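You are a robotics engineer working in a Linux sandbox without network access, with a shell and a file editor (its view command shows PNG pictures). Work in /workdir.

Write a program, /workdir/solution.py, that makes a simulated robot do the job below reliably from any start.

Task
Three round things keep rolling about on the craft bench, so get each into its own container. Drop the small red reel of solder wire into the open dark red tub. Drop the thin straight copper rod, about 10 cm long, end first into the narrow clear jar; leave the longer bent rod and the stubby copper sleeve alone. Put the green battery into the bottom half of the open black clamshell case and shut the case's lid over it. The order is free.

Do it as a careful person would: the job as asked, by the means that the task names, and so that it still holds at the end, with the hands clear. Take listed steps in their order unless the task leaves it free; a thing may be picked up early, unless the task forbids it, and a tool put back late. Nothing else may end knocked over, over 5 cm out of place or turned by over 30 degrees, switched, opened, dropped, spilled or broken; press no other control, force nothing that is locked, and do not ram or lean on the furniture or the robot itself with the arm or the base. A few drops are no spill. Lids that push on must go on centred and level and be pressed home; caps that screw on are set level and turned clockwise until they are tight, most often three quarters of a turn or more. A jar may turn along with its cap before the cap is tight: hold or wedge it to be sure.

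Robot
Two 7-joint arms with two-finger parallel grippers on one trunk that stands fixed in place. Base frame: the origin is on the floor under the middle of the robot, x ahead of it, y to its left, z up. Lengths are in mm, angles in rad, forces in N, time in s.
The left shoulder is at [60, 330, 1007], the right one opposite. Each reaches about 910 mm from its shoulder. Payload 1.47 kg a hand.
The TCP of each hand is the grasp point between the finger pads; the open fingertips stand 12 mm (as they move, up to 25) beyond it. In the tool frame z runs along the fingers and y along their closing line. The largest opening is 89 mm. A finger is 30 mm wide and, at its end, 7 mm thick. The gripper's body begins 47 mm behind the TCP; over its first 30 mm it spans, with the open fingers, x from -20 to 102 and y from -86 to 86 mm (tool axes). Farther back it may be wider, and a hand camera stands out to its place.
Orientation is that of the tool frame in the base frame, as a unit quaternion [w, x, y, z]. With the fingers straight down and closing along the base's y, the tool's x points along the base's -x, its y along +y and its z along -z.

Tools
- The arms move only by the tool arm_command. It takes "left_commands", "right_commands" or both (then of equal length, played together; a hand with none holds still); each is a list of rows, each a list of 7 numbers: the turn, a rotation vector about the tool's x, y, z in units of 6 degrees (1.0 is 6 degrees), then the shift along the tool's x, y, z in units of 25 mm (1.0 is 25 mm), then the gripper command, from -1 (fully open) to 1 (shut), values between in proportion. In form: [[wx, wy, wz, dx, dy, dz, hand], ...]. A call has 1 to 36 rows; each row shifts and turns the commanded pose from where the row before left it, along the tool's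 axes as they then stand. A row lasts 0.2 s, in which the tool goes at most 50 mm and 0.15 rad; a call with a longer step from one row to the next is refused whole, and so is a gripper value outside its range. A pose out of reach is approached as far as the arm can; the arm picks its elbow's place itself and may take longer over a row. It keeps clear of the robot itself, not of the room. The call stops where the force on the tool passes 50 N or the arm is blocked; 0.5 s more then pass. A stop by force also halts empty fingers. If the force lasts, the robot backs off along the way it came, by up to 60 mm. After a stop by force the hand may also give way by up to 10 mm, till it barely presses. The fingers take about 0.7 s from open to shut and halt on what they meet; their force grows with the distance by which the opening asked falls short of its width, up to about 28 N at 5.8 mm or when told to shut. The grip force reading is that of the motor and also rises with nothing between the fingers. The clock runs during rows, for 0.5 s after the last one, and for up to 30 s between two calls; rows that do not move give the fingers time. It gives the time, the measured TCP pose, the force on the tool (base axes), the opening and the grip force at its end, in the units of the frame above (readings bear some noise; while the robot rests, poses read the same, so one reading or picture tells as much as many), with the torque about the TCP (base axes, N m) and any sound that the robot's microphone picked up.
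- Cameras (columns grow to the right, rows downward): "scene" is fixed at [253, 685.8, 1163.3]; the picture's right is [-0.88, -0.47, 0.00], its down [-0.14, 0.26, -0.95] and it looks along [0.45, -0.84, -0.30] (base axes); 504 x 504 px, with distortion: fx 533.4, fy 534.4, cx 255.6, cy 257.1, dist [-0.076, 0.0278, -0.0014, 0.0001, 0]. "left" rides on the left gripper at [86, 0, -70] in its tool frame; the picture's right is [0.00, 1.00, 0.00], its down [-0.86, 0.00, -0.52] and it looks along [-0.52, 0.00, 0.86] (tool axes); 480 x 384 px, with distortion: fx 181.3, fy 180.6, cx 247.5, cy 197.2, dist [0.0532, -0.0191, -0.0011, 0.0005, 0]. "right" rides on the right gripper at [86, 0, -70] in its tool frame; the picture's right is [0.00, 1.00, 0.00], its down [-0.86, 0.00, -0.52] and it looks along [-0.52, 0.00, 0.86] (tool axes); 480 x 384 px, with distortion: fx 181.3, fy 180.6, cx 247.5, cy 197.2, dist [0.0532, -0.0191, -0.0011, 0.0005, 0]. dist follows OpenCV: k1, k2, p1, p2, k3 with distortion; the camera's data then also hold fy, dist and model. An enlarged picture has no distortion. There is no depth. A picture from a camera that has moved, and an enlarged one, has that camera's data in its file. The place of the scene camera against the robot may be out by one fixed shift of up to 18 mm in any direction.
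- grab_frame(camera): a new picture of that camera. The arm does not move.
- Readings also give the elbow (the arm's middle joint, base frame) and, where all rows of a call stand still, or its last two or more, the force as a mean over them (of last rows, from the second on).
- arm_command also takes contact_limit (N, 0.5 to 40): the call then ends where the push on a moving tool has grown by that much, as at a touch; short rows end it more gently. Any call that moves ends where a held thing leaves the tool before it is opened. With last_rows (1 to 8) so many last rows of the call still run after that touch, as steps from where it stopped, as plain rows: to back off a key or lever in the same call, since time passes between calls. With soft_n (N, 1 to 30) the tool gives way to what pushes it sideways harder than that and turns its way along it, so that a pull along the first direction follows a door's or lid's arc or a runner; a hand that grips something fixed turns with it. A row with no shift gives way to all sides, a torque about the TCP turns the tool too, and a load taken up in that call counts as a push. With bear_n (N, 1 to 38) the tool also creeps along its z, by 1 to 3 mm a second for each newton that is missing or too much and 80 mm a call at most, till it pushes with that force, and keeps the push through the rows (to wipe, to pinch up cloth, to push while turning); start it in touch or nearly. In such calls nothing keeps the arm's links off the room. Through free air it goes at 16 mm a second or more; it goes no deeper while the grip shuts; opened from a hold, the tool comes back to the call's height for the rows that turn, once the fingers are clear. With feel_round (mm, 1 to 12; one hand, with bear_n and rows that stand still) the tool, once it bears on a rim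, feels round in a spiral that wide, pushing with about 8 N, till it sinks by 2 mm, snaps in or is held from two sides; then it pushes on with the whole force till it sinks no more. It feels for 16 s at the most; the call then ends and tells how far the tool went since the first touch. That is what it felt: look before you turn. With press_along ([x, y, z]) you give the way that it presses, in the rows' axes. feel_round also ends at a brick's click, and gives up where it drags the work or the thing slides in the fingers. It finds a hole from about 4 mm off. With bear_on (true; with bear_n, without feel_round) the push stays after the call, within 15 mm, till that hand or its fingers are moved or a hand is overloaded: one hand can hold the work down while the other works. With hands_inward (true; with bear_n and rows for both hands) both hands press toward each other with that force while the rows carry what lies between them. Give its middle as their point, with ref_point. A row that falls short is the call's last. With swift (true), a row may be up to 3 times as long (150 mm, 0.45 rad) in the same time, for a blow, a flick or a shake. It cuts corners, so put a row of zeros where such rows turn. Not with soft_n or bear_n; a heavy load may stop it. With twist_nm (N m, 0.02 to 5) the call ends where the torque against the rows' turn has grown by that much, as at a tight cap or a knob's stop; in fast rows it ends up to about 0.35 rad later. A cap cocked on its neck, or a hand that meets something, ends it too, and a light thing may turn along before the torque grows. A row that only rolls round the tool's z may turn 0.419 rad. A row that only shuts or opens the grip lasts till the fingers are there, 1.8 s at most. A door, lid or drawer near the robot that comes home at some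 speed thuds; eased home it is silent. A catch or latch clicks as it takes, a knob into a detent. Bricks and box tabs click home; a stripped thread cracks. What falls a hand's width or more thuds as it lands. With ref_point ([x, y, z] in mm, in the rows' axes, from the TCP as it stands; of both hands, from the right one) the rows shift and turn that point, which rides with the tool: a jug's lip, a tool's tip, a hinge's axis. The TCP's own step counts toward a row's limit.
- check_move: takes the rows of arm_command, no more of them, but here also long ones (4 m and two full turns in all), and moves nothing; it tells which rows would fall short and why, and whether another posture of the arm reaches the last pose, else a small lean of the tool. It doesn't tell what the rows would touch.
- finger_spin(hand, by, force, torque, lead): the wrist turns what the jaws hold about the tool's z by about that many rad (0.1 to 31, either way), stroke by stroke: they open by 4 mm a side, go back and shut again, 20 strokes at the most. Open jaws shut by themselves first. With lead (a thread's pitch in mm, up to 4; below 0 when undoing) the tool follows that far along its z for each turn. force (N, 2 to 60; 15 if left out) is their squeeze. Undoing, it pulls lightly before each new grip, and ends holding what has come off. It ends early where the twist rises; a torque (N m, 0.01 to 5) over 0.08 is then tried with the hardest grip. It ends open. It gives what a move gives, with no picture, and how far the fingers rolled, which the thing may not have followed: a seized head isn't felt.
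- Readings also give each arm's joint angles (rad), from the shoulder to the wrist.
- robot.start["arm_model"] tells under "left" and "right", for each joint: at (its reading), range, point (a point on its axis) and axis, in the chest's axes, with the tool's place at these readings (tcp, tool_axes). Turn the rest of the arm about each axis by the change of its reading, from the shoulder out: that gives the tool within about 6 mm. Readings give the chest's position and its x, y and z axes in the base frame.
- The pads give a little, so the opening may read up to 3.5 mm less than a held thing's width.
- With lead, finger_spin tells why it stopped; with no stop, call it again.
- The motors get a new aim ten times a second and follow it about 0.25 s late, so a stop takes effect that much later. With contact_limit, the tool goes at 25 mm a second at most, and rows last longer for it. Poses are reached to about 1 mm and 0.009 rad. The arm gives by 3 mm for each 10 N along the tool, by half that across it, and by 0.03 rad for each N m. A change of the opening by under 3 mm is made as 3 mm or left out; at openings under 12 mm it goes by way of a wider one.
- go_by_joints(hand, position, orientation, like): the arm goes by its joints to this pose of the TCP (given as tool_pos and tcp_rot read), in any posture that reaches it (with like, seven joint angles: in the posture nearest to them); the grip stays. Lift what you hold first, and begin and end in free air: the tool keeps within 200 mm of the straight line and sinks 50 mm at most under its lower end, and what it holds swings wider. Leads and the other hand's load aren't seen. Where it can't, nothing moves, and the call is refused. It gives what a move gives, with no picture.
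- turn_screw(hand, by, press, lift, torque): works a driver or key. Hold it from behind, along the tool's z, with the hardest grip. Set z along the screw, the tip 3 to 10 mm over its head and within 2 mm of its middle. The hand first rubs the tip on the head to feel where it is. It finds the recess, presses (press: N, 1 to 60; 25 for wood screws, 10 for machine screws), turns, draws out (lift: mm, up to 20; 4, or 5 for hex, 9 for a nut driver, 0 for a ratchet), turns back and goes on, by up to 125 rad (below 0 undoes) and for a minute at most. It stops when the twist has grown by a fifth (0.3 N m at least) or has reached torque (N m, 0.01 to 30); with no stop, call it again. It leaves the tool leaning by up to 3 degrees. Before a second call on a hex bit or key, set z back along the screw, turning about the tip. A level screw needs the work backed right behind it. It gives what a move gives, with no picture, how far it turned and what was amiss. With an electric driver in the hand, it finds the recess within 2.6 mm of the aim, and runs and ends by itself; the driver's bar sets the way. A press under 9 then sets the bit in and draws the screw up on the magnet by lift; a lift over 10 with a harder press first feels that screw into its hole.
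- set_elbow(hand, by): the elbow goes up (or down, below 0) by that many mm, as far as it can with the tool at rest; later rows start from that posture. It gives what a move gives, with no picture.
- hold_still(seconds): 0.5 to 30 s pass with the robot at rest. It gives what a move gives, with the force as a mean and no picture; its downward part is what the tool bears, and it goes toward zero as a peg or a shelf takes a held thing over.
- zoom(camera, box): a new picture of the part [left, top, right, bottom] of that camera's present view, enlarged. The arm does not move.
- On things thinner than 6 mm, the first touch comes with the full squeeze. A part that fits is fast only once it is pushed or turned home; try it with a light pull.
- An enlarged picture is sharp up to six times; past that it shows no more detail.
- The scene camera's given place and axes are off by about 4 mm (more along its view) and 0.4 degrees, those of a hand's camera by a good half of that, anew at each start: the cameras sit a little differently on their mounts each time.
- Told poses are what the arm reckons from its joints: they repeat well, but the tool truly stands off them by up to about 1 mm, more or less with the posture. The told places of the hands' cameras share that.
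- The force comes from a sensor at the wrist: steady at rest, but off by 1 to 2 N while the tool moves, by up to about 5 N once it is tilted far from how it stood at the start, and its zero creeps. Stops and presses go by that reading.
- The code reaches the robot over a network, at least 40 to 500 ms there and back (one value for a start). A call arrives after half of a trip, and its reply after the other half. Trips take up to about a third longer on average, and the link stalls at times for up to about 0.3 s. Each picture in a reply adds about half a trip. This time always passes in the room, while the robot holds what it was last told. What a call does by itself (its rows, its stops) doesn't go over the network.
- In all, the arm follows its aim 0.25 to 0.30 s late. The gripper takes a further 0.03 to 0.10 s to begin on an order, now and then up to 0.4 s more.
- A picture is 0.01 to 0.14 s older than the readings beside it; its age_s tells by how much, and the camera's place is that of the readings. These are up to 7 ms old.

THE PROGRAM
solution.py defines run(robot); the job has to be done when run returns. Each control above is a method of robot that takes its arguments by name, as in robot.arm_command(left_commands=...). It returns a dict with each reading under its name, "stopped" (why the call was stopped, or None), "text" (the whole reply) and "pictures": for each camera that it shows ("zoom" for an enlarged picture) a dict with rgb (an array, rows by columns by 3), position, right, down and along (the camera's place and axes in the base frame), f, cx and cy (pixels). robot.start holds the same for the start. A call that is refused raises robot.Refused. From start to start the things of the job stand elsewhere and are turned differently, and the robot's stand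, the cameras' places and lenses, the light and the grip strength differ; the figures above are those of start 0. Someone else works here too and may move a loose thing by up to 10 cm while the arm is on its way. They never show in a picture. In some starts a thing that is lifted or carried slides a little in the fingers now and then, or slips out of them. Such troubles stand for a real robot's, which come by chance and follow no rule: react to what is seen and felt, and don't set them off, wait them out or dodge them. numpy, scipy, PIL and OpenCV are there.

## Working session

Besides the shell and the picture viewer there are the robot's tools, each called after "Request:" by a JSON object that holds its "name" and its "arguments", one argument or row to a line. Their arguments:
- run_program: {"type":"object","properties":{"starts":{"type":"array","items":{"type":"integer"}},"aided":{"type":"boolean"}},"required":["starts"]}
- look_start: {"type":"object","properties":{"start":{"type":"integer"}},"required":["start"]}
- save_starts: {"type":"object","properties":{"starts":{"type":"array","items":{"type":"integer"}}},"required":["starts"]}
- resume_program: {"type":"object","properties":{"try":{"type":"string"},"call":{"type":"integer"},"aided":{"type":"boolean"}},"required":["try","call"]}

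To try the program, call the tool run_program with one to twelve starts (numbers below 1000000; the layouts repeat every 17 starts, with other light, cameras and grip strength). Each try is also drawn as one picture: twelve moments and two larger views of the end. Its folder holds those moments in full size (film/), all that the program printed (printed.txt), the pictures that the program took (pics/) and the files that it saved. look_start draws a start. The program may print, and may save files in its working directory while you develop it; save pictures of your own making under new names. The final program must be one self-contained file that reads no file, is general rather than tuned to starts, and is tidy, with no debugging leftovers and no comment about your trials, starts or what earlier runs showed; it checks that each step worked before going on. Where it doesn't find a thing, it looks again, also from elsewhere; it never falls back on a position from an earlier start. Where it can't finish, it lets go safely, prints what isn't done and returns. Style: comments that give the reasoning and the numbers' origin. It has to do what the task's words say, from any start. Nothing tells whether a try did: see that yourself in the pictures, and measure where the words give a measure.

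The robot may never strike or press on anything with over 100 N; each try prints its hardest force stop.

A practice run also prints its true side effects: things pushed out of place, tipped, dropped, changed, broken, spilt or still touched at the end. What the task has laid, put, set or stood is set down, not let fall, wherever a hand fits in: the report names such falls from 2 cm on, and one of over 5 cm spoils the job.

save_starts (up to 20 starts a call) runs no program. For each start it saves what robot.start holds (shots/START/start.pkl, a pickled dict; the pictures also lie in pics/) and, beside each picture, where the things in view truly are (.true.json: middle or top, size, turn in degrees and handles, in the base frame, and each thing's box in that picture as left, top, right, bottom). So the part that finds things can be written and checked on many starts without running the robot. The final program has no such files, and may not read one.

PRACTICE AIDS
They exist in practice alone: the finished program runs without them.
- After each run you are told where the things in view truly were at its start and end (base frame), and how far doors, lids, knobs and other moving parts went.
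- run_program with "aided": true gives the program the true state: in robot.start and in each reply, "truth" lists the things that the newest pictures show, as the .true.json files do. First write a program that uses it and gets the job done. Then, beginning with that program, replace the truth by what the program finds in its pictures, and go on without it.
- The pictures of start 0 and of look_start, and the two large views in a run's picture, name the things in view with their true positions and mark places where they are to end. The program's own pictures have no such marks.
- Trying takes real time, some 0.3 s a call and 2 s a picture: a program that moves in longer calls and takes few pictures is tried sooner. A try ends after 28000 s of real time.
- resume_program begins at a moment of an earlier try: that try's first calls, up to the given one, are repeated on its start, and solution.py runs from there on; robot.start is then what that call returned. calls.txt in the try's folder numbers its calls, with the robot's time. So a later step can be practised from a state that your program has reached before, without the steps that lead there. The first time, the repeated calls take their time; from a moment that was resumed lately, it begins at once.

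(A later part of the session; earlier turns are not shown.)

```bash
cd /workdir && cat dev/p1_geometry.py
```

```text
"""Put the solder reel into the tub, the straight copper rod into the jar and the battery into
the clamshell case, and shut the case.

Everything is found in enlarged pictures of the two hand cameras and looked at again just before
the hand gets there. Grasps and release poses are chosen from a set of candidates by reach and
clearance, and confirmed with check_move. After each step, and after any setback, the bench is
looked over anew. A thing that has come to lie against a container is first fetched out into the
open, or the container is slid back a little. Lengths are in mm, angles in rad, all in the base
frame.
"""
from collections import Counter
from contextlib import suppress
from dataclasses import dataclass, replace
from itertools import product

import cv2
import numpy as np
from scipy import ndimage
from scipy.spatial.transform import Rotation

DEG = np.pi / 180
UP = np.array([0.0, 0.0, 1.0])

# The things' measured sizes: the models against which the pictures are matched.
REEL_RADIUS, REEL_HEIGHT = 27.0, 28.0
BATTERY_LENGTH, BATTERY_RADIUS = 50.0, 7.0
ROD_LENGTH, ROD_RADIUS = 100.0, 3.0
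TUB_RADIUS, TUB_FOOT_RADIUS, TUB_HEIGHT = 66.0, 54.0, 85.0
JAR_RADIUS, JAR_MOUTH_RADIUS, JAR_HEIGHT = 25.0, 21.0, 92.0
CASE_LENGTH, CASE_WIDTH, CASE_HEIGHT, CASE_CORNER = 184.0, 108.0, 33.0, 42.0
CASE_TAPER = 8.0  # both halves narrow by this much a side toward their backs
LID_DEPTH, LID_OPEN = 34.0, 95 * DEG
FLOOR = 4.0  # thickness of the containers' bottoms

# From robot.start["arm_model"]: the wrist joint lies 247 mm behind the TCP and 76 mm off the
# tool's axis, and can be at most 649 mm from the shoulder.
WRIST_BACK, WRIST_OFF, ARM_LENGTH = 247.0, 76.0, 649.0
FULL_OPENING = 89.0


# ---------------------------------------------------------------------------------------------
# Geometry. A pose is [x, y, z, lean_x, lean_y, heading]: the tool leans from straight down
# toward the level vector (lean_x, lean_y) by that vector's length, and heading is the bearing of
# its camera side. Heading is not wrapped, so blending two poses never winds the wrist the wrong
# way round.
# ---------------------------------------------------------------------------------------------

def level(bearing):
    return np.stack([np.cos(bearing), np.sin(bearing), np.zeros_like(bearing)], axis=-1)


def bearing_of(vector):
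    return float(np.arctan2(vector[1], vector[0]))


def wrap(angle, period=2 * np.pi):
    return (angle + period / 2) % period - period / 2


def unit(vector):
    return vector / max(np.linalg.norm(vector), 1e-9)


def swing(lean_x, lean_y):
    return Rotation.from_rotvec([lean_y, -lean_x, 0.0]).as_matrix()


def axes_of(pose):
    """The tool's x, y and z axes as the columns of a matrix."""
    c, s = np.cos(pose[5]), np.sin(pose[5])
    return swing(pose[3], pose[4]) @ np.array([[c, s, 0.0], [s, -c, 0.0], [0.0, 0.0, -1.0]])


def pose_from(position, axes, near_heading):
    z = axes[:, 2]
    lean = np.arccos(np.clip(-z[2], -1, 1)) * unit(z[:2])
    heading = bearing_of(swing(*lean).T @ axes[:, 0])
    return np.array([*position, *lean, near_heading + wrap(heading - near_heading)])


def leaning(heading, lean, roll=0.0):
    """A pose at the origin that leans toward its heading, and is then rolled about that."""
    axes = axes_of([0, 0, 0, *(lean * level(heading)[:2]), heading])
    return pose_from(np.zeros(3), Rotation.from_rotvec(level(heading) * roll).as_matrix() @ axes, heading)


def placed(pose, tool_point, place):
    """The pose, shifted so that a point of the tool frame comes to a place."""
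    return shifted(pose, place - to_base(pose, tool_point))


def shifted(pose, shift):
    return pose + np.array([*shift, 0.0, 0.0, 0.0])


def drawn_back(pose, height):
    """The pose, moved back along its fingers until it is that much higher."""
    fingers = axes_of(pose)[:, 2]
    return shifted(pose, fingers * height / fingers[2])


def to_base(pose, tool_points):
    return pose[:3] + np.asarray(tool_points) @ axes_of(pose).T


def to_tool(pose, points):
    return (np.asarray(points) - pose[:3]) @ axes_of(pose)


def between(start, goal, step, turn):
    """Poses from start (left out) to goal, at most `step` mm and `turn` rad apart."""
    change = goal - start
    angle = np.linalg.norm(change[3:5]) + abs(change[5])
    count = int(max(1, np.ceil(np.linalg.norm(change[:3]) / step), np.ceil(angle / turn)))
    return [start + change * k / count for k in range(1, count + 1)]


def fingertip(opening):
    """How far the fingertips stand beyond the TCP: the fingers swing on 55 mm links, which
    gives the stated 12 mm when open and 25 mm when nearly shut."""
    return np.sqrt(55.0 ** 2 - (opening / 2 - 9) ** 2) - 30


def lowest_fingertip(pose, opening):
    """Height of the fingers' lowest corner; a finger is 30 mm wide and ends 7 mm thick."""
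    corners = [(x, y * (opening / 2 + 7), fingertip(opening)) for x in (-15, 15) for y in (-1, 1)]
    return to_base(pose, corners)[:, 2].min()


def tip_at(pose, place):
    """The pose, shifted so that the shut fingers end over a place and reach down to its height."""
    pose = placed(pose, [0, 0, fingertip(0)], place)
    return shifted(pose, UP * (place[2] - lowest_fingertip(pose, 0)))


def half_fingers(pose, way):
    """Half the size of the shut fingers' end, measured along a direction."""
    return np.abs(way @ axes_of(pose))[:2] @ [15, 7]


def hand_balls(opening):
    """The hand as balls [x, y, z, radius] in the tool frame, traced from side views of it."""
    tip = fingertip(opening)
    balls = [(-45, 0, -100, 22), (92, 0, -82, 22), (58, 0, -110, 12),  # back box, camera, bracket
             (0, 0, -185, 45), (0, 0, -245, 60)]  # wrist
    for y in (-26, 0, 26):  # body
        balls += [(5, y, -70, 26), (3, y, -100, 30), (0, 0.6 * y, -135, 36)]
    for side in (-1, 1):
        balls += [(x, side * (opening / 2 + 4), tip - 5, 5) for x in (-10, 0, 10)]
        balls += [(x, side * (opening / 2 + 7), tip - back, 8) for x in (-8, 8) for back in (17, 31)]
        joint = np.array([0, side * (opening / 2 + 11), tip - 46, 12])
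        knuckle = np.array([0, side * (44 + 0.4 * opening), -44 - 0.3 * opening, 9])
        balls += [joint, (joint + knuckle) / 2, knuckle]
    return np.array(balls, float)


def box_distance(offsets, half_sizes, rounding=0.0):
    excess = np.abs(offsets) - (np.array(half_sizes) - rounding)
    outside = np.linalg.norm(np.maximum(excess, 0), axis=-1)
    return outside + np.minimum(excess.max(axis=-1), 0) - rounding


def case_outline(inset):
    """Evenly spaced points (along, to the front, 0) that far inside of the case's outline, which
    is a rectangle with round corners."""
    outward = level(np.linspace(0, 2 * np.pi, 2000))
    straight = np.array([CASE_LENGTH / 2, CASE_WIDTH / 2, 0]) - CASE_CORNER
    points = np.sign(outward) * straight + (CASE_CORNER - inset) * outward
    run = np.append(0, np.linalg.norm(np.diff(points, axis=0), axis=1).cumsum())
    return np.column_stack([np.interp(np.linspace(0, run[-1], 36), run, column) for column in points.T])


@dataclass
class Thing:
    """A thing on the bench. `foot` is the point of the bench under its middle. `bearing` is that
    of a lying cylinder's axis, or of the case's long side with the hinge to its right."""
    name: str
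    foot: np.ndarray
    bearing: float = 0.0
    lying: bool = False
    lid: float = LID_OPEN

    @property
    def size(self):
        """Radius and length of the cylinder that holds a round thing."""
        return {"reel": (REEL_RADIUS, REEL_HEIGHT), "battery": (BATTERY_RADIUS, BATTERY_LENGTH),
                "rod": (ROD_RADIUS, ROD_LENGTH), "tub": (TUB_RADIUS, TUB_HEIGHT),
                "jar": (JAR_RADIUS, JAR_HEIGHT)}[self.name]

    @property
    def axis(self):
        return level(self.bearing) if self.lying else UP

    @property
    def middle(self):
        if self.name == "case":
            return self.foot + UP * CASE_HEIGHT
        radius, length = self.size
        return self.foot + UP * (radius if self.lying else length / 2)

    def spine(self):
        """Points along a round thing's axis."""
        return self.middle + np.outer(np.linspace(-0.5, 0.5, 11) * self.size[1], self.axis)

    def lid_frame(self, angle):
        """The middle of the case's hinge, and as rows the directions along the hinge, across the
        lid and out of the lid's back."""
        front = level(self.bearing + np.pi / 2)
        hinge = self.foot - front * CASE_WIDTH / 2 + UP * CASE_HEIGHT
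        c, s = np.cos(angle), np.sin(angle)
        return hinge, np.array([level(self.bearing), c * front + s * UP, c * UP - s * front])

    def hulls(self):
        """Clouds of points whose hulls are what the tub or the case hides from a camera."""
        if self.name == "tub":
            circle = level(np.linspace(0, 2 * np.pi, 36))
            return [self.foot + np.vstack([TUB_FOOT_RADIUS * circle, TUB_RADIUS * circle + UP * TUB_HEIGHT])]
        # The backs are drawn in by 8 mm more, the worst error of the case's place, so that a thing
        # under the overhang is not covered up.
        rim, back = (case_outline(inset) + [0, CASE_WIDTH / 2, 0] for inset in (0, CASE_TAPER + 8))
        (hinge, shut), (_, lid) = self.lid_frame(0.0), self.lid_frame(self.lid)
        return [hinge + np.vstack([rim, back - UP * CASE_HEIGHT]) @ shut,
                hinge + np.vstack([rim, back + UP * LID_DEPTH]) @ lid]

    def lid_distance(self, points):
        hinge, axes = self.lid_frame(self.lid)
        offsets = (points - hinge) @ axes.T - [0, CASE_WIDTH / 2, LID_DEPTH / 2]
        return box_distance(offsets, (CASE_LENGTH / 2, CASE_WIDTH / 2 + 4, LID_DEPTH / 2), 6)

    def distance(self, points, hollow=False):
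        """Distance of points from the thing; with `hollow` the inside of a container is free."""
        offsets = points - self.foot
        if self.name == "case":
            flat = offsets @ np.array([level(self.bearing), level(self.bearing + np.pi / 2)]).T
            across = box_distance(flat, (CASE_LENGTH / 2, CASE_WIDTH / 2), CASE_CORNER)
            along = offsets[..., 2] - CASE_HEIGHT
        else:
            radius, length = self.size
            offsets = points - self.middle
            along = offsets @ self.axis
            if self.name == "tub":
                radius = np.interp(along, (-length / 2, length / 2), (TUB_FOOT_RADIUS, radius))
            across = np.linalg.norm(offsets - along[..., None] * self.axis, axis=-1) - radius
            along = np.abs(along) - length / 2
        if hollow:
            across = np.abs(across + 4) - 4  # a wall of 8 mm, which allows for its taper
        body = box_distance(np.stack([across + 1e3, along + 1e3], axis=-1), (1e3, 1e3))
        return np.minimum(body, self.lid_distance(points)) if self.name == "case" else body


@dataclass
class Load:
    """A held thing: its middle and its axis in the tool frame. The rod's axis points to its free
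    end."""
    name: str
    middle: np.ndarray
    axis: np.ndarray
    width: float  # of the jaws that hold it
    origin: np.ndarray  # the pose in which it was gripped

    @property
    def free_end(self):
        return self.middle + self.axis * ROD_LENGTH / 2

    def balls(self):
        radius, length = Thing(self.name, UP).size
        if self.name == "reel":
            spoke = unit(np.cross(self.axis, [1, 0, 0])) * (radius - length / 2)
            spokes = Rotation.from_rotvec(np.outer(np.arange(0, 360, 60) * DEG, self.axis)).apply(spoke)
            return np.column_stack([self.middle + spokes, np.full(6, length / 2 + 3)])
        return np.array([[*(self.middle + self.axis * s), radius]
                         for s in np.linspace(radius - length / 2, length / 2 - radius, 7)])


# ---------------------------------------------------------------------------------------------
# The arms
# ---------------------------------------------------------------------------------------------

class Setback(Exception):
    """A step did not work out; the job that it belongs to starts over."""


class Hand:
    def __init__(self, robot, name):
        self.robot, self.name = robot, name
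        self.side = 1 if name == "left" else -1
        self.shoulder = np.add(robot.start["chest position"],
                               robot.start["arm_model"][name]["point"][0])
        self.opening = FULL_OPENING  # as last asked for
        self.load = None
        self.read(robot.start, [np.zeros(6)])
        picture = robot.start["pictures"][name]
        self.eye = to_tool(self.pose, picture["position"])
        self.camera_axes = np.array([picture["right"], picture["down"], picture["along"]]) @ axes_of(self.pose)
        self.focal, self.centre = picture["f"], np.array([picture["cx"], picture["cy"]])
        self.picture_size = np.array(picture["rgb"].shape[1::-1])
        self.gains = 1.0  # of the camera's three colours

    def read(self, reply, asked):
        """Take over the readings. The nearest of the poses asked for tells how far the heading
        is wound."""
        w, x, y, z = reply[self.name + "_tcp_rot"]
        axes = Rotation.from_quat([x, y, z, w]).as_matrix()
        position = reply[self.name + "_tool_pos"]
        nearest = min(asked, key=lambda pose: np.linalg.norm(pose[:3] - position)
                      + 100 * np.linalg.norm(axes_of(pose) - axes))
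        self.pose = pose_from(position, axes, nearest[5])
        self.width = reply[self.name + "_gripper_width"]
        self.joints = np.array(reply[self.name + "_joint angles"])

    def bearing_to(self, place):
        return bearing_of(place[:3] - self.shoulder)

    def spare_reach(self, pose):
        z = axes_of(pose)[:, 2]
        span = pose[:3] - WRIST_BACK * z - self.shoulder
        along = span @ z
        return ARM_LENGTH - np.hypot(along, np.linalg.norm(span - along * z) - WRIST_OFF)

    def balls(self):
        """The hand and what it holds."""
        if self.load:
            return np.vstack([hand_balls(self.load.width), self.load.balls()])
        return hand_balls(self.opening)

    def box_round(self, point, radius):
        """The part of the camera's picture that shows a ball round the point."""
        local = self.camera_axes @ (to_tool(self.pose, point) - self.eye)
        depth = max(local[2], 30.0)
        height = self.picture_size[1]
        zoom = np.clip(height * depth ** 2 / (2 * self.focal * radius * np.linalg.norm(local)), 1, 6)
        half = self.picture_size / zoom / 2
        middle = np.clip(self.centre + self.focal * local[:2] / depth, half, self.picture_size - half)
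        return [*(middle - half), *(middle + half)]

    def rows(self, poses):
        """One row of arm_command for each pose, from where the hand stands."""
        rows, last = [], self.pose
        for pose in poses:
            turn = Rotation.from_matrix(axes_of(last).T @ axes_of(pose)).as_rotvec() / (6 * DEG)
            shift = to_tool(last, pose[:3]) / 25
            rows.append([*map(float, turn), *map(float, shift), 1 - 2 * self.opening / FULL_OPENING])
            last = pose
        return rows

    def command(self, poses, **options):
        reply = self.robot.arm_command(**{self.name + "_commands": self.rows(poses)}, **options)
        self.read(reply, poses)
        return reply["stopped"]

    def can_follow(self, path):
        poses = [pose for start, goal in zip([self.pose] + path, path)
                 for pose in between(start, goal, 150, 0.8)]
        if len(poses) > 36:  # check_move takes no more rows than that
            poses = [poses[k] for k in np.linspace(0, len(poses) - 1, 36).round().astype(int)]
        try:
            reply = self.robot.check_move(**{self.name + "_commands": self.rows(poses)})
        except self.robot.Refused:
            return False
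        return "fall short" not in reply["text"]

    def follow(self, path, speed=200.0, **options):
        """Go through the poses at about `speed` mm/s; returns why it was stopped, if it was."""
        while path:
            rows = [(pose, leg) for leg, (start, goal) in enumerate(zip([self.pose] + path, path))
                    for pose in between(start, goal, speed * 0.2, 0.13)]  # a row lasts 0.2 s
            stopped = self.command([pose for pose, _ in rows[:36]], **options)
            if stopped or len(rows) <= 36:
                return stopped
            if np.linalg.norm(self.pose[:3] - rows[35][0][:3]) > 15:
                return "the arm lags behind"
            path = path[rows[36][1]:]
        return None

    def move(self, path, speed=200.0):
        """A move through free air, which has to arrive with its load."""
        stopped = self.follow(path, speed)
        self.check_load()
        if stopped:
            raise Setback(f"the {self.name} hand was stopped: {stopped}")
        if np.linalg.norm(self.pose[:3] - path[-1][:3]) > 6:
            raise Setback(f"the {self.name} hand fell short")

    def travel(self, route, speed=200.0):
        """Move along a route. Its last leg leads straight down among the things, and goes by feel."""
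        self.move(route[:-1], speed)
        if route[-2][2] > route[-1][2] and self.feel(route[-1], force=8):
            raise Setback(f"the {self.name} hand met something on its way down")

    def feel(self, goal, speed=22.0, force=3.0):
        """Creep to the goal, but no farther than a touch; tells whether there was one. The force
        reading wanders by up to 2 N in motion, hence 3 N."""
        touched = self.follow([goal], speed, contact_limit=force) is not None
        self.check_load()
        return touched

    def set_jaws(self, opening):
        self.opening = opening
        self.command([self.pose] * 3)

    def release(self, slack):
        width, self.load = self.load.width, None
        self.set_jaws(width + slack)

    def check_load(self):
        """Jaws that were told to shut close up once their load is gone."""
        if self.load and self.width < 0.6 * self.load.width:
            name, self.load = self.load.name, None
            raise Setback(f"the {name} slipped out of the fingers")

    def plain_posture(self, pose):
        """Roughly the joint angles with the elbow up and the wrist in the middle of its ranges."""
        outward = -self.side * self.bearing_to(pose)
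        return [outward, -0.3, 0.0, 2.3, 0.0, 0.6, outward]

    def go_by_joints(self, pose):
        """Go to a pose high in free air, and there into the plain posture."""
        x, y, z, w = map(float, Rotation.from_matrix(axes_of(pose)).as_quat())
        reply = self.robot.go_by_joints(hand=self.name, position=[*map(float, pose[:3])],
                                        orientation=[w, x, y, z], like=self.plain_posture(pose))
        self.read(reply, [pose])

    def untwist(self):
        """A wide turn of the hand can leave the shoulder or the wrist flipped over, where they soon
        meet their stops. Joints that are over a quarter turn from the plain posture tell of that."""
        if np.abs(self.joints - self.plain_posture(self.pose)).max() > np.pi / 2:
            with suppress(self.robot.Refused):
                self.go_by_joints(self.pose)
```

```bash
cd /workdir/runs/044_start6005 && python - <<'E'
from PIL import Image
ims=[Image.open(f'pics/{n}_zoom.png').convert('RGB') for n in ('145','146','147','148','149','150','151','152')]
w,h=ims[0].size
print(w,h)
M=Image.new('RGB',(w*4,h*2))
for i,im in enumerate(ims): M.paste(im,((i%4)*w,(i//4)*h))
M.save('/workdir/dev/m6005.png')
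E
ls film; cat ../044_start6005/calls.txt | sed -n 108,118p
```

```text
480 384
00_0s.png
01_21s.png
02_45s.png
03_64s.png
04_83s.png
05_113s.png
06_140s.png
07_183s.png
08_220s.png
09_267s.png
10_337s.png
11_391s.png
108 183.7 s arm_command
109 185.4 s arm_command
110 186.7 s arm_command
111 186.9 s check_move
112 195.2 s arm_command
113 195.4 s check_move
114 196.0 s arm_command
115 196.2 s check_move
116 203.3 s arm_command
117 203.5 s check_move
118 206.6 s arm_command
```

View /workdir/dev/m6005.png

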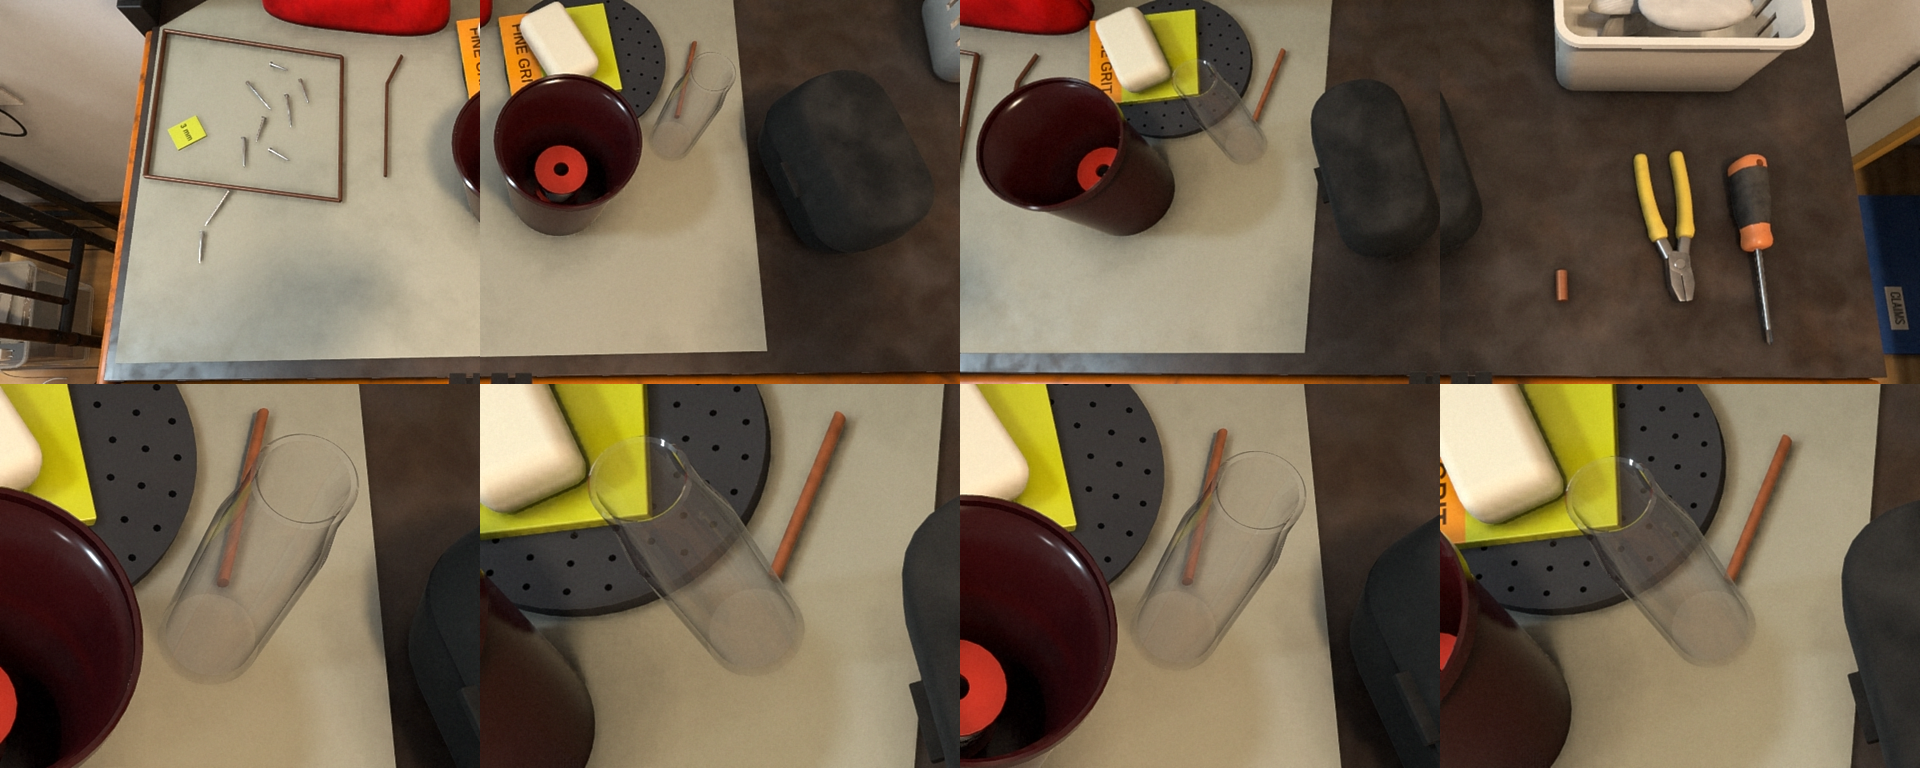

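```bash
cd /workdir && cat dev/p9_show.py; cat dev/build.sh; cat > solution.py <<'E'
from PIL import Image
def run(robot):
    print(robot.start["text"])
    print(robot.start.get("truth"))
    for cam in ("right", "left", "scene"):
        r = robot.grab_frame(camera=cam)
        print(cam, [t for t in r.get("truth", []) if "rod" in str(t)[:200]])
    r = robot.hold_still(seconds=0.5)
    print(r["text"])
E
```

```text
def run(robot):
    from PIL import Image
    s=robot.start
    print(s['stopped'],[(h,s[h+'_tool_pos'],s[h+'_contact_force'],s[h+'_gripper_width']) for h in('left','right')])
    st=dict(robot.hold_still(seconds=0.5)); st['pictures']={h:robot.grab_frame(camera=h)['pictures'][h] for h in('left','right')}
    st['arm_model']={'left':{'point':[[60,330,0]]},'right':{'point':[[60,-330,0]]}}
    robot.start=st; J=Job(robot); H=min(J.hands,key=lambda h:h.pose[2]); tip=to_base(H.pose,[0,0,fingertip(0)])
    print(H.name,tip.round(1),(H.pose[3:]/DEG).round(),lowest_fingertip(H.pose,H.width),st[H.name+'_contact_force'])
    for h in J.hands:
        Image.fromarray(robot.zoom(camera=h.name,box=[int(e) for e in h.box_round(tip,70)])['pictures']['zoom']['rgb']).save(f'x_{h.name}.png')
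    p=robot.grab_frame(camera='scene')['pictures']['scene']; d=tip-p['position']; z=d@p['along']
    u,v=p['cx']+p['f']*(d@p['right'])/z,p['cy']+p['f']*(d@p['down'])/z
    Image.fromarray(robot.zoom(camera='scene',box=[int(u-52),int(v-72),int(u+52),int(v+32)])['pictures']['zoom']['rgb']).save('x_scene.png')
#!/bin/sh
cd /workdir/dev
cat p1_geometry.py p2_sight.py p3_work.py p4_job.py > clean.py
case "$1" in
spy) cat clean.py p5_spy.py > ../solution.py;;
sab) cat clean.py p5_spy.py p6_sabotage.py > ../solution.py;;
res) cat clean.py p5_spy.py p8_resume.py > ../solution.py;;
against) cat clean.py p5_spy.py p10_against.py > ../solution.py;;
side) cat clean.py p5_spy.py p7_reel_side.py > ../solution.py;;
*) cp clean.py ../solution.py;;
esac
python3 -m py_compile ../solution.py; python3 -m pyflakes clean.py 2>/dev/null; wc -l ../solution.py
```

Request:
{"name": "resume_program", "arguments": {
  "try": "runs/044_start6005",
  "call": 112,
  "aided": true
}}

```text
start 6005: the program ran to its end; ended at 197 s after 4 calls; force stops 0; side effects: none; picture: runs/045_start6005/film.png
truly, at the start (base frame, mm): solder wire reel middle [609.0, -45.0, 739.0], turned -180.0 degrees; dark red tub middle [740.0, 150.0, 767.0], turned -180.0 degrees; rechargeable battery middle [610.0, 90.0, 732.0], turned -180.0 degrees; shell case top [746.0, -136.0, 727.0], turned -162.0 degrees; short copper rod middle [680.0, 15.0, 728.0], turned -180.0 degrees; clear parts jar middle [800.0, 20.0, 771.0], turned -180.0 degrees; clamshell case lid middle [771.0, -213.0, 809.0], turned to 95.0 degrees (shut 0.0, open 95.0)
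truly, at the end (base frame, mm): solder wire reel middle [745.0, 150.0, 743.0], turned -166.0 degrees; dark red tub middle [740.0, 150.0, 767.0], turned -179.0 degrees; short copper rod middle [875.0, -2.0, 728.0], turned 164.0 degrees; clear parts jar middle [799.0, 21.0, 771.0], turned 180.0 degrees; clamshell case lid middle [746.0, -135.0, 779.0], turned to -0.0 degrees (shut 0.0, open 95.0); round soldering plate middle [900.0, 115.0, 728.0], turned 180.0 degrees; white polishing bar middle [902.0, 147.0, 747.0], turned -152.0 degrees; black clamshell case middle [746.0, -136.0, 739.0], turned -162.0 degrees; yellow sandpaper packet middle [905.0, 145.0, 733.0], turned -172.0 degrees; grey bench mat middle [802.0, 253.0, 724.0], turned -180.0 degrees; copper sleeve middle [630.0, -290.0, 729.0], turned -180.0 degrees; bent copper rod middle [839.0, 294.0, 727.0], turned 176.0 degrees; steel scriber middle [974.0, 274.0, 769.0], turned 161.0 degrees; black pin vice middle [984.0, 273.0, 768.0], turned -177.0 degrees; bag of brass rods middle [1055.0, 245.0, 857.0], turned -180.0 degrees; pliers middle [698.0, -402.0, 731.0], turned -175.0 degrees
truly, parts that move: clamshell case lid turns from 0 (shut) to 95 (open) degrees: 95 at the start, -0 to 95 on the way, -0 at the end
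op_z': [724.0, 730.0]}, {'name': 'bag of brass rods', 'centre': [1055.0, 245.0, 857.0], 'size': [52.0, 124.0, 44.0], 'yaw': -180.0, 'tilt': 0, 'foot_top_z': [835.0, 879.0]}, {'name': 'pliers', 'centre': [698.0, -402.0, 731.0], 'size': [173.0, 40.0, 16.0], 'yaw': -175.0, 'tilt': 1, 'foot_top_z': [721.0, 740.0], 'handles': [[739.0, -407.0, 730.0]]}]
right [{'name': 'short copper rod', 'centre': [875.0, 0.0, 728.0], 'size': [100.0, 6.0, 6.0], 'yaw': 164.0, 'tilt': 139, 'foot_top_z': [724.0, 732.0]}, {'name': 'bent copper rod', 'centre': [839.0, 294.0, 727.0], 'size': [157.0, 19.0, 5.0], 'yaw': 176.0, 'tilt': 0, 'foot_top_z': [724.0, 730.0]}, {'name': 'bag of brass rods', 'centre': [1055.0, 245.0, 857.0], 'size': [52.0, 124.0, 44.0], 'yaw': -180.0, 'tilt': 0, 'foot_top_z': [835.0, 879.0]}]
left [{'name': 'short copper rod', 'centre': [875.0, -2.0, 728.0], 'size': [100.0, 6.0, 6.0], 'yaw': 164.0, 'tilt': 107, 'foot_top_z': [724.0, 732.0]}, {'name': 'bent copper rod', 'centre': [839.0, 294.0, 727.0], 'size': [157.0, 19.0, 5.0], 'yaw': 176.0, 'tilt': 0, 'foot_top_z': [724.0, 730.0]}, {'name': 'bag of brass rods', 'centre': [1055.0, 245.0, 857.0], 'size': [52.0, 124.0, 44.0], 'yaw': -180.0, 'tilt': 0, 'foot_top_z': [835.0, 879.0]}]
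scene [{'name': 'short copper rod', 'centre': [875.0, -2.0, 728.0], 'size': [100.0, 6.0, 6.0], 'yaw': 164.0, 'tilt': 107, 'foot_top_z': [724.0, 732.0]}, {'name': 'bent copper rod', 'centre': [839.0, 294.0, 727.0], 'size': [157.0, 19.0, 5.0], 'yaw': 176.0, 'tilt': 0, 'foot_top_z': [724.0, 730.0]}, {'name': 'bag of brass rods', 'centre': [1055.0, 245.0, 857.0], 'size': [52.0, 124.0, 44.0], 'yaw': -180.0, 'tilt': 0, 'foot_top_z': [835.0, 879.0]}]
time: 197.1
left_tool_pos: [779.4, 22.8, 932.0]
left_tcp_rot: [0.627, 0.015, 0.776, -0.069]
left_contact_force: [0.0, 0.8, -2.3]
left_mean force: [0.02, 0.75, -2.29]
left_torque: [-0.04, -0.25, -0.15]
left_gripper_width: 0.0
left_grip_force: 20.6
left_joint angles: [0.384, 0.723, 0.087, 1.504, -2.491, 0.555, -0.476]
left_elbow: [273.9, 238.9, 1192.0]
right_tool_pos: [598.2, -274.7, 1053.7]
right_tcp_rot: [-0.151, 0.845, 0.308, 0.41]
right_contact_force: [-1.0, -0.2, 0.6]
right_mean force: [-0.97, -0.22, 0.6]
right_torque: [-0.03, -0.03, -0.04]
right_gripper_width: 0.0
right_grip_force: 21.9
right_joint angles: [1.208, -0.463, -1.119, 2.325, 0.443, 0.328, -1.096]
right_elbow: [65.1, -450.1, 1279.1]
chest position: [-0.0, -0.2, 1007.1]
chest axes: [[1.0, 0.0, 0.0], [0.0, 1.0, 0.0], [0.0, 0.0, 1.0]]
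```

```bash
cd /workdir && cp dev/clean_v5.py solution.py; head -c 1200 runs/045_start6005/printed.txt; echo; grep -l "rod slipped" runs/*/printed.txt | wc -l; for f in $(grep -l "slipped" runs/*/printed.txt); do echo "$f: $(grep -c 'rod slipped' $f) rod, $(grep -c 'battery slipped' $f) bat, $(grep -c 'reel slipped' $f) reel"; done; ls runs | wc -l; cat dev/p5_spy.py
```

```text
time: 195.2
left_tool_pos: [779.4, 22.9, 931.9]
left_tcp_rot: [0.627, 0.016, 0.775, -0.069]
left_contact_force: [0.0, 0.7, -2.2]
left_torque: [-0.04, -0.24, -0.15]
left_gripper_width: 0.0
left_grip_force: 21.1
left_joint angles: [0.384, 0.723, 0.086, 1.504, -2.491, 0.555, -0.476]
left_elbow: [274.1, 238.1, 1192.1]
right_tool_pos: [598.2, -274.7, 1053.7]
right_tcp_rot: [-0.151, 0.845, 0.308, 0.41]
right_contact_force: [-0.9, -0.2, 0.5]
right_torque: [-0.02, -0.03, -0.04]
right_gripper_width: 0.0
right_grip_force: 22.1
right_joint angles: [1.208, -0.463, -1.119, 2.325, 0.443, 0.328, -1.096]
right_elbow: [65.1, -450.1, 1279.1]
left joints allow a turn about the tool's z of: [4.189, -4.712]
chest position: [-0.0, -0.2, 1007.1]
chest axes: [[1.0, 0.0, 0.0], [0.0, 1.0, 0.0], [0.0, 0.0, 1.0]]
stopped in row 36 (left hand): the held thing left the tool; the commanded pose is now the measured one
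[{'name': 'solder wire reel', 'centre': [745.0, 150.0, 743.0], 'size': [54.0, 53.0, 28.0], 'yaw': -166.0, 'tilt': 0, 'foot_top_z': [729.0, 757.0]}, {'name': 'dark red tub', 'centre': [740.0, 150.0, 767.0], 'size': [132.0, 129.0, 85.0], 'yaw': -179.0, 'tilt': 0, 'foot_top_z': [725.0, 810.0]}, {'name
21
runs/008_start1/printed.txt: 0 rod, 0 bat, 1 reel
runs/009_start7/printed.txt: 1 rod, 0 bat, 0 reel
runs/009_start9/printed.txt: 1 rod, 0 bat, 0 reel
runs/012_start102/printed.txt: 0 rod, 1 bat, 0 reel
runs/012_start107/printed.txt: 0 rod, 0 bat, 1 reel
runs/012_start111/printed.txt: 0 rod, 0 bat, 1 reel
runs/013_start121/printed.txt: 2 rod, 1 bat, 1 reel
runs/013_start122/printed.txt: 3 rod, 0 bat, 0 reel
runs/013_start125/printed.txt: 1 rod, 0 bat, 0 reel
runs/015_start200/printed.txt: 0 rod, 0 bat, 1 reel
runs/017_start130/printed.txt: 1 rod, 0 bat, 0 reel
runs/017_start132/printed.txt: 1 rod, 0 bat, 1 reel
runs/017_start133/printed.txt: 0 rod, 1 bat, 0 reel
runs/018_start132/printed.txt: 0 rod, 0 bat, 2 reel
runs/018_start145/printed.txt: 2 rod, 0 bat, 0 reel
runs/018_start148/printed.txt: 1 rod, 0 bat, 0 reel
runs/019_start218/printed.txt: 0 rod, 0 bat, 1 reel
runs/019_start223/printed.txt: 0 rod, 1 bat, 0 reel
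runs/020_start3004/printed.txt: 1 rod, 0 bat, 0 reel
runs/020_start3008/printed.txt: 0 rod, 0 bat, 1 reel
runs/028_start165/printed.txt: 1 rod, 1 bat, 1 reel
runs/029_start166/printed.txt: 0 rod, 0 bat, 1 reel
runs/029_start170/printed.txt: 1 rod, 0 bat, 0 reel
runs/031_start167/printed.txt: 0 rod, 1 bat, 0 reel
runs/031_start172/printed.txt: 0 rod, 0 bat, 1 reel
runs/031_start173/printed.txt: 0 rod, 0 bat, 1 reel
runs/032_start129/printed.txt: 0 rod, 2 bat, 0 reel
runs/034_start179/printed.txt: 1 rod, 1 bat, 0 reel
runs/035_start180/printed.txt: 1 rod, 0 bat, 0 reel
runs/035_start183/printed.txt: 2 rod, 0 bat, 0 reel
runs/037_start4005/printed.txt: 1 rod, 0 bat, 0 reel
runs/037_start4009/printed.txt: 0 rod, 0 bat, 1 reel
runs/037_start4011/printed.txt: 0 rod, 1 bat, 0 reel
runs/043_start5002/printed.txt: 0 rod, 1 bat, 0 reel
runs/043_start5003/printed.txt: 1 rod, 0 bat, 0 reel
runs/043_start5008/printed.txt: 1 rod, 1 bat, 0 reel
runs/044_start6003/printed.txt: 1 rod, 0 bat, 0 reel
runs/044_start6005/printed.txt: 1 rod, 0 bat, 0 reel
runs/044_start6006/printed.txt: 1 rod, 0 bat, 0 reel
runs/044_start6011/printed.txt: 0 rod, 1 bat, 0 reel
194


import pickle, time, inspect
NAMES={'reel':'solder wire reel','tub':'dark red tub','battery':'rechargeable battery','rod':'short copper rod','jar':'clear parts jar','case':'shell case'}
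class Spy:
    """logs every call; the truth is only printed, never used"""
    def __init__(s,robot):
        s.r=robot; s.start=robot.start; s.Refused=robot.Refused; s.truth={}; s.n=0; s.log=[]; s.last=robot.start; s.note(robot.start,'start',{})
    def note(s,r,name,kw):
        if 'left_tool_pos' in r: s.last=r
        for t in r.get('truth',[]):
            o=s.truth.get(t['name']); s.truth[t['name']]=t
            if o and 'centre' in t and np.linalg.norm(np.subtract(o['centre'],t['centre']))>3 and 'lid' not in t['name'] and min(np.linalg.norm(np.subtract(t['centre'],s.last[h+'_tool_pos']))/(75 if 'rod' in t['name'] else 40)+10*(s.last[h+'_grip_force']<10)+10*(s.last[h+'_gripper_width']<2) for h in('left','right'))>1:
                say('   MOVED',t['name'],o['centre'],'->',t['centre'],t.get('yaw'),t.get('tilt'))
        if r.get('stopped') and 'as much as was asked' not in r['stopped']: print('   STOPPED',s.n,r['stopped'])
        if r.get('heard'): say('   HEARD',r['heard'])
        if r.get('pictures'): s.log.append(dict(n=s.n,tag=[f.function for f in inspect.stack(0)[2:9]],kw=kw,pictures=r['pictures'],truth=dict(s.truth),state={k:v for k,v in s.last.items() if k not in('pictures','truth','text','arm_model')}))
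    def __getattr__(s,name):
        def call(**kw):
            s.n+=1; r=getattr(s.r,name)(**kw); s.note(r,name,kw); return r
        return call
SPY=None; NOTES=[]
def say(*a): NOTES.append(f"{SPY.n if SPY else 0} "+' '.join(map(str,a)))
def err(t):
    T=SPY.truth.get(NAMES[t.name])
    if not T: return np.round(t.foot[:2])
    return np.round(t.foot[:2]-T.get('centre',T.get('top'))[:2]).astype(int)
_locate=locate
def locate(thing,views,reach,*a,**k):
    r=_locate(thing,views,reach,*a,**k); s,t=r[0]
    far=max([s2 for s2,t2 in r if np.linalg.norm(t2.foot-t.foot)>ASTRAY],default=0)
    say(' loc',inspect.stack(0)[1].function,t.name,'lying' if t.lying else '',len(views),int(reach),f'{s:.2f} next {far:.2f}',err(t),round(t.bearing/DEG)); return r
_held=locate_held_rod
def locate_held_rod(load,pose,views):
    s,l=_held(load,pose,views); T=SPY.truth.get(NAMES['rod'])
    say(' held',f'{s:.2f}','tip change',np.round(l.free_end-load.free_end),'angle',round(np.arctan2(l.axis[2],l.axis[0])/DEG),'err',np.round(to_base(pose,l.middle)-T['centre']) if T else '',T and (T['yaw'],T['tilt'])); return s,l
_injar=rod_in_jar_score
def rod_in_jar_score(j,v):
    s=_injar(j,v); say(' injar',round(s,2)); return s
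_feel=Hand.feel
def feel(self,goal,*a,**k):
    t=_feel(self,goal,*a,**k); say(' feel',inspect.stack(0)[1].function,self.name,t,'dz',round(self.pose[2]-goal[2],1),'tip',round(lowest_fingertip(self.pose,self.width),1),'w',self.width,np.round(self.pose[3:]/DEG)); return t
Hand.feel=feel
_cf=Hand.can_follow
def cf(self,path):
    r=_cf(self,path)
    if not r: say(' cannot',inspect.stack(0)[1].function,self.name,np.round(path[-1][:3]),np.round(path[-1][3:]/DEG))
    return r
Hand.can_follow=cf
_lg=Job.let_go
def lg(self):
    import sys; say('SETBACK',sys.exc_info()[1]); _lg(self)
Job.let_go=lg
_approach=Job.approach
def approach(self,thing,options):
    w=_approach(self,thing,options)
    say(' approach',thing.name,len(options),w and (w[0].name,[round(x/DEG) for x in(w[1].turn,w[1].lean,w[1].roll)],w[1].slack,round(w[1].shift))); return w
Job.approach=approach
_gbj=Hand.go_by_joints
def gbj(self,pose):
    j=self.joints.copy(); _gbj(self,pose); say(' byjoints',inspect.stack(0)[1].function,self.name,j.round(1),self.joints.round(1))
Hand.go_by_joints=gbj
def run(robot):
    global SPY
    SPY=Spy(robot)
    try: Job(SPY).work()
    finally:
        pickle.dump(SPY.log,open('log.pkl','wb')); open('notes.txt','w').write('\n'.join(NOTES)+'\n')
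```

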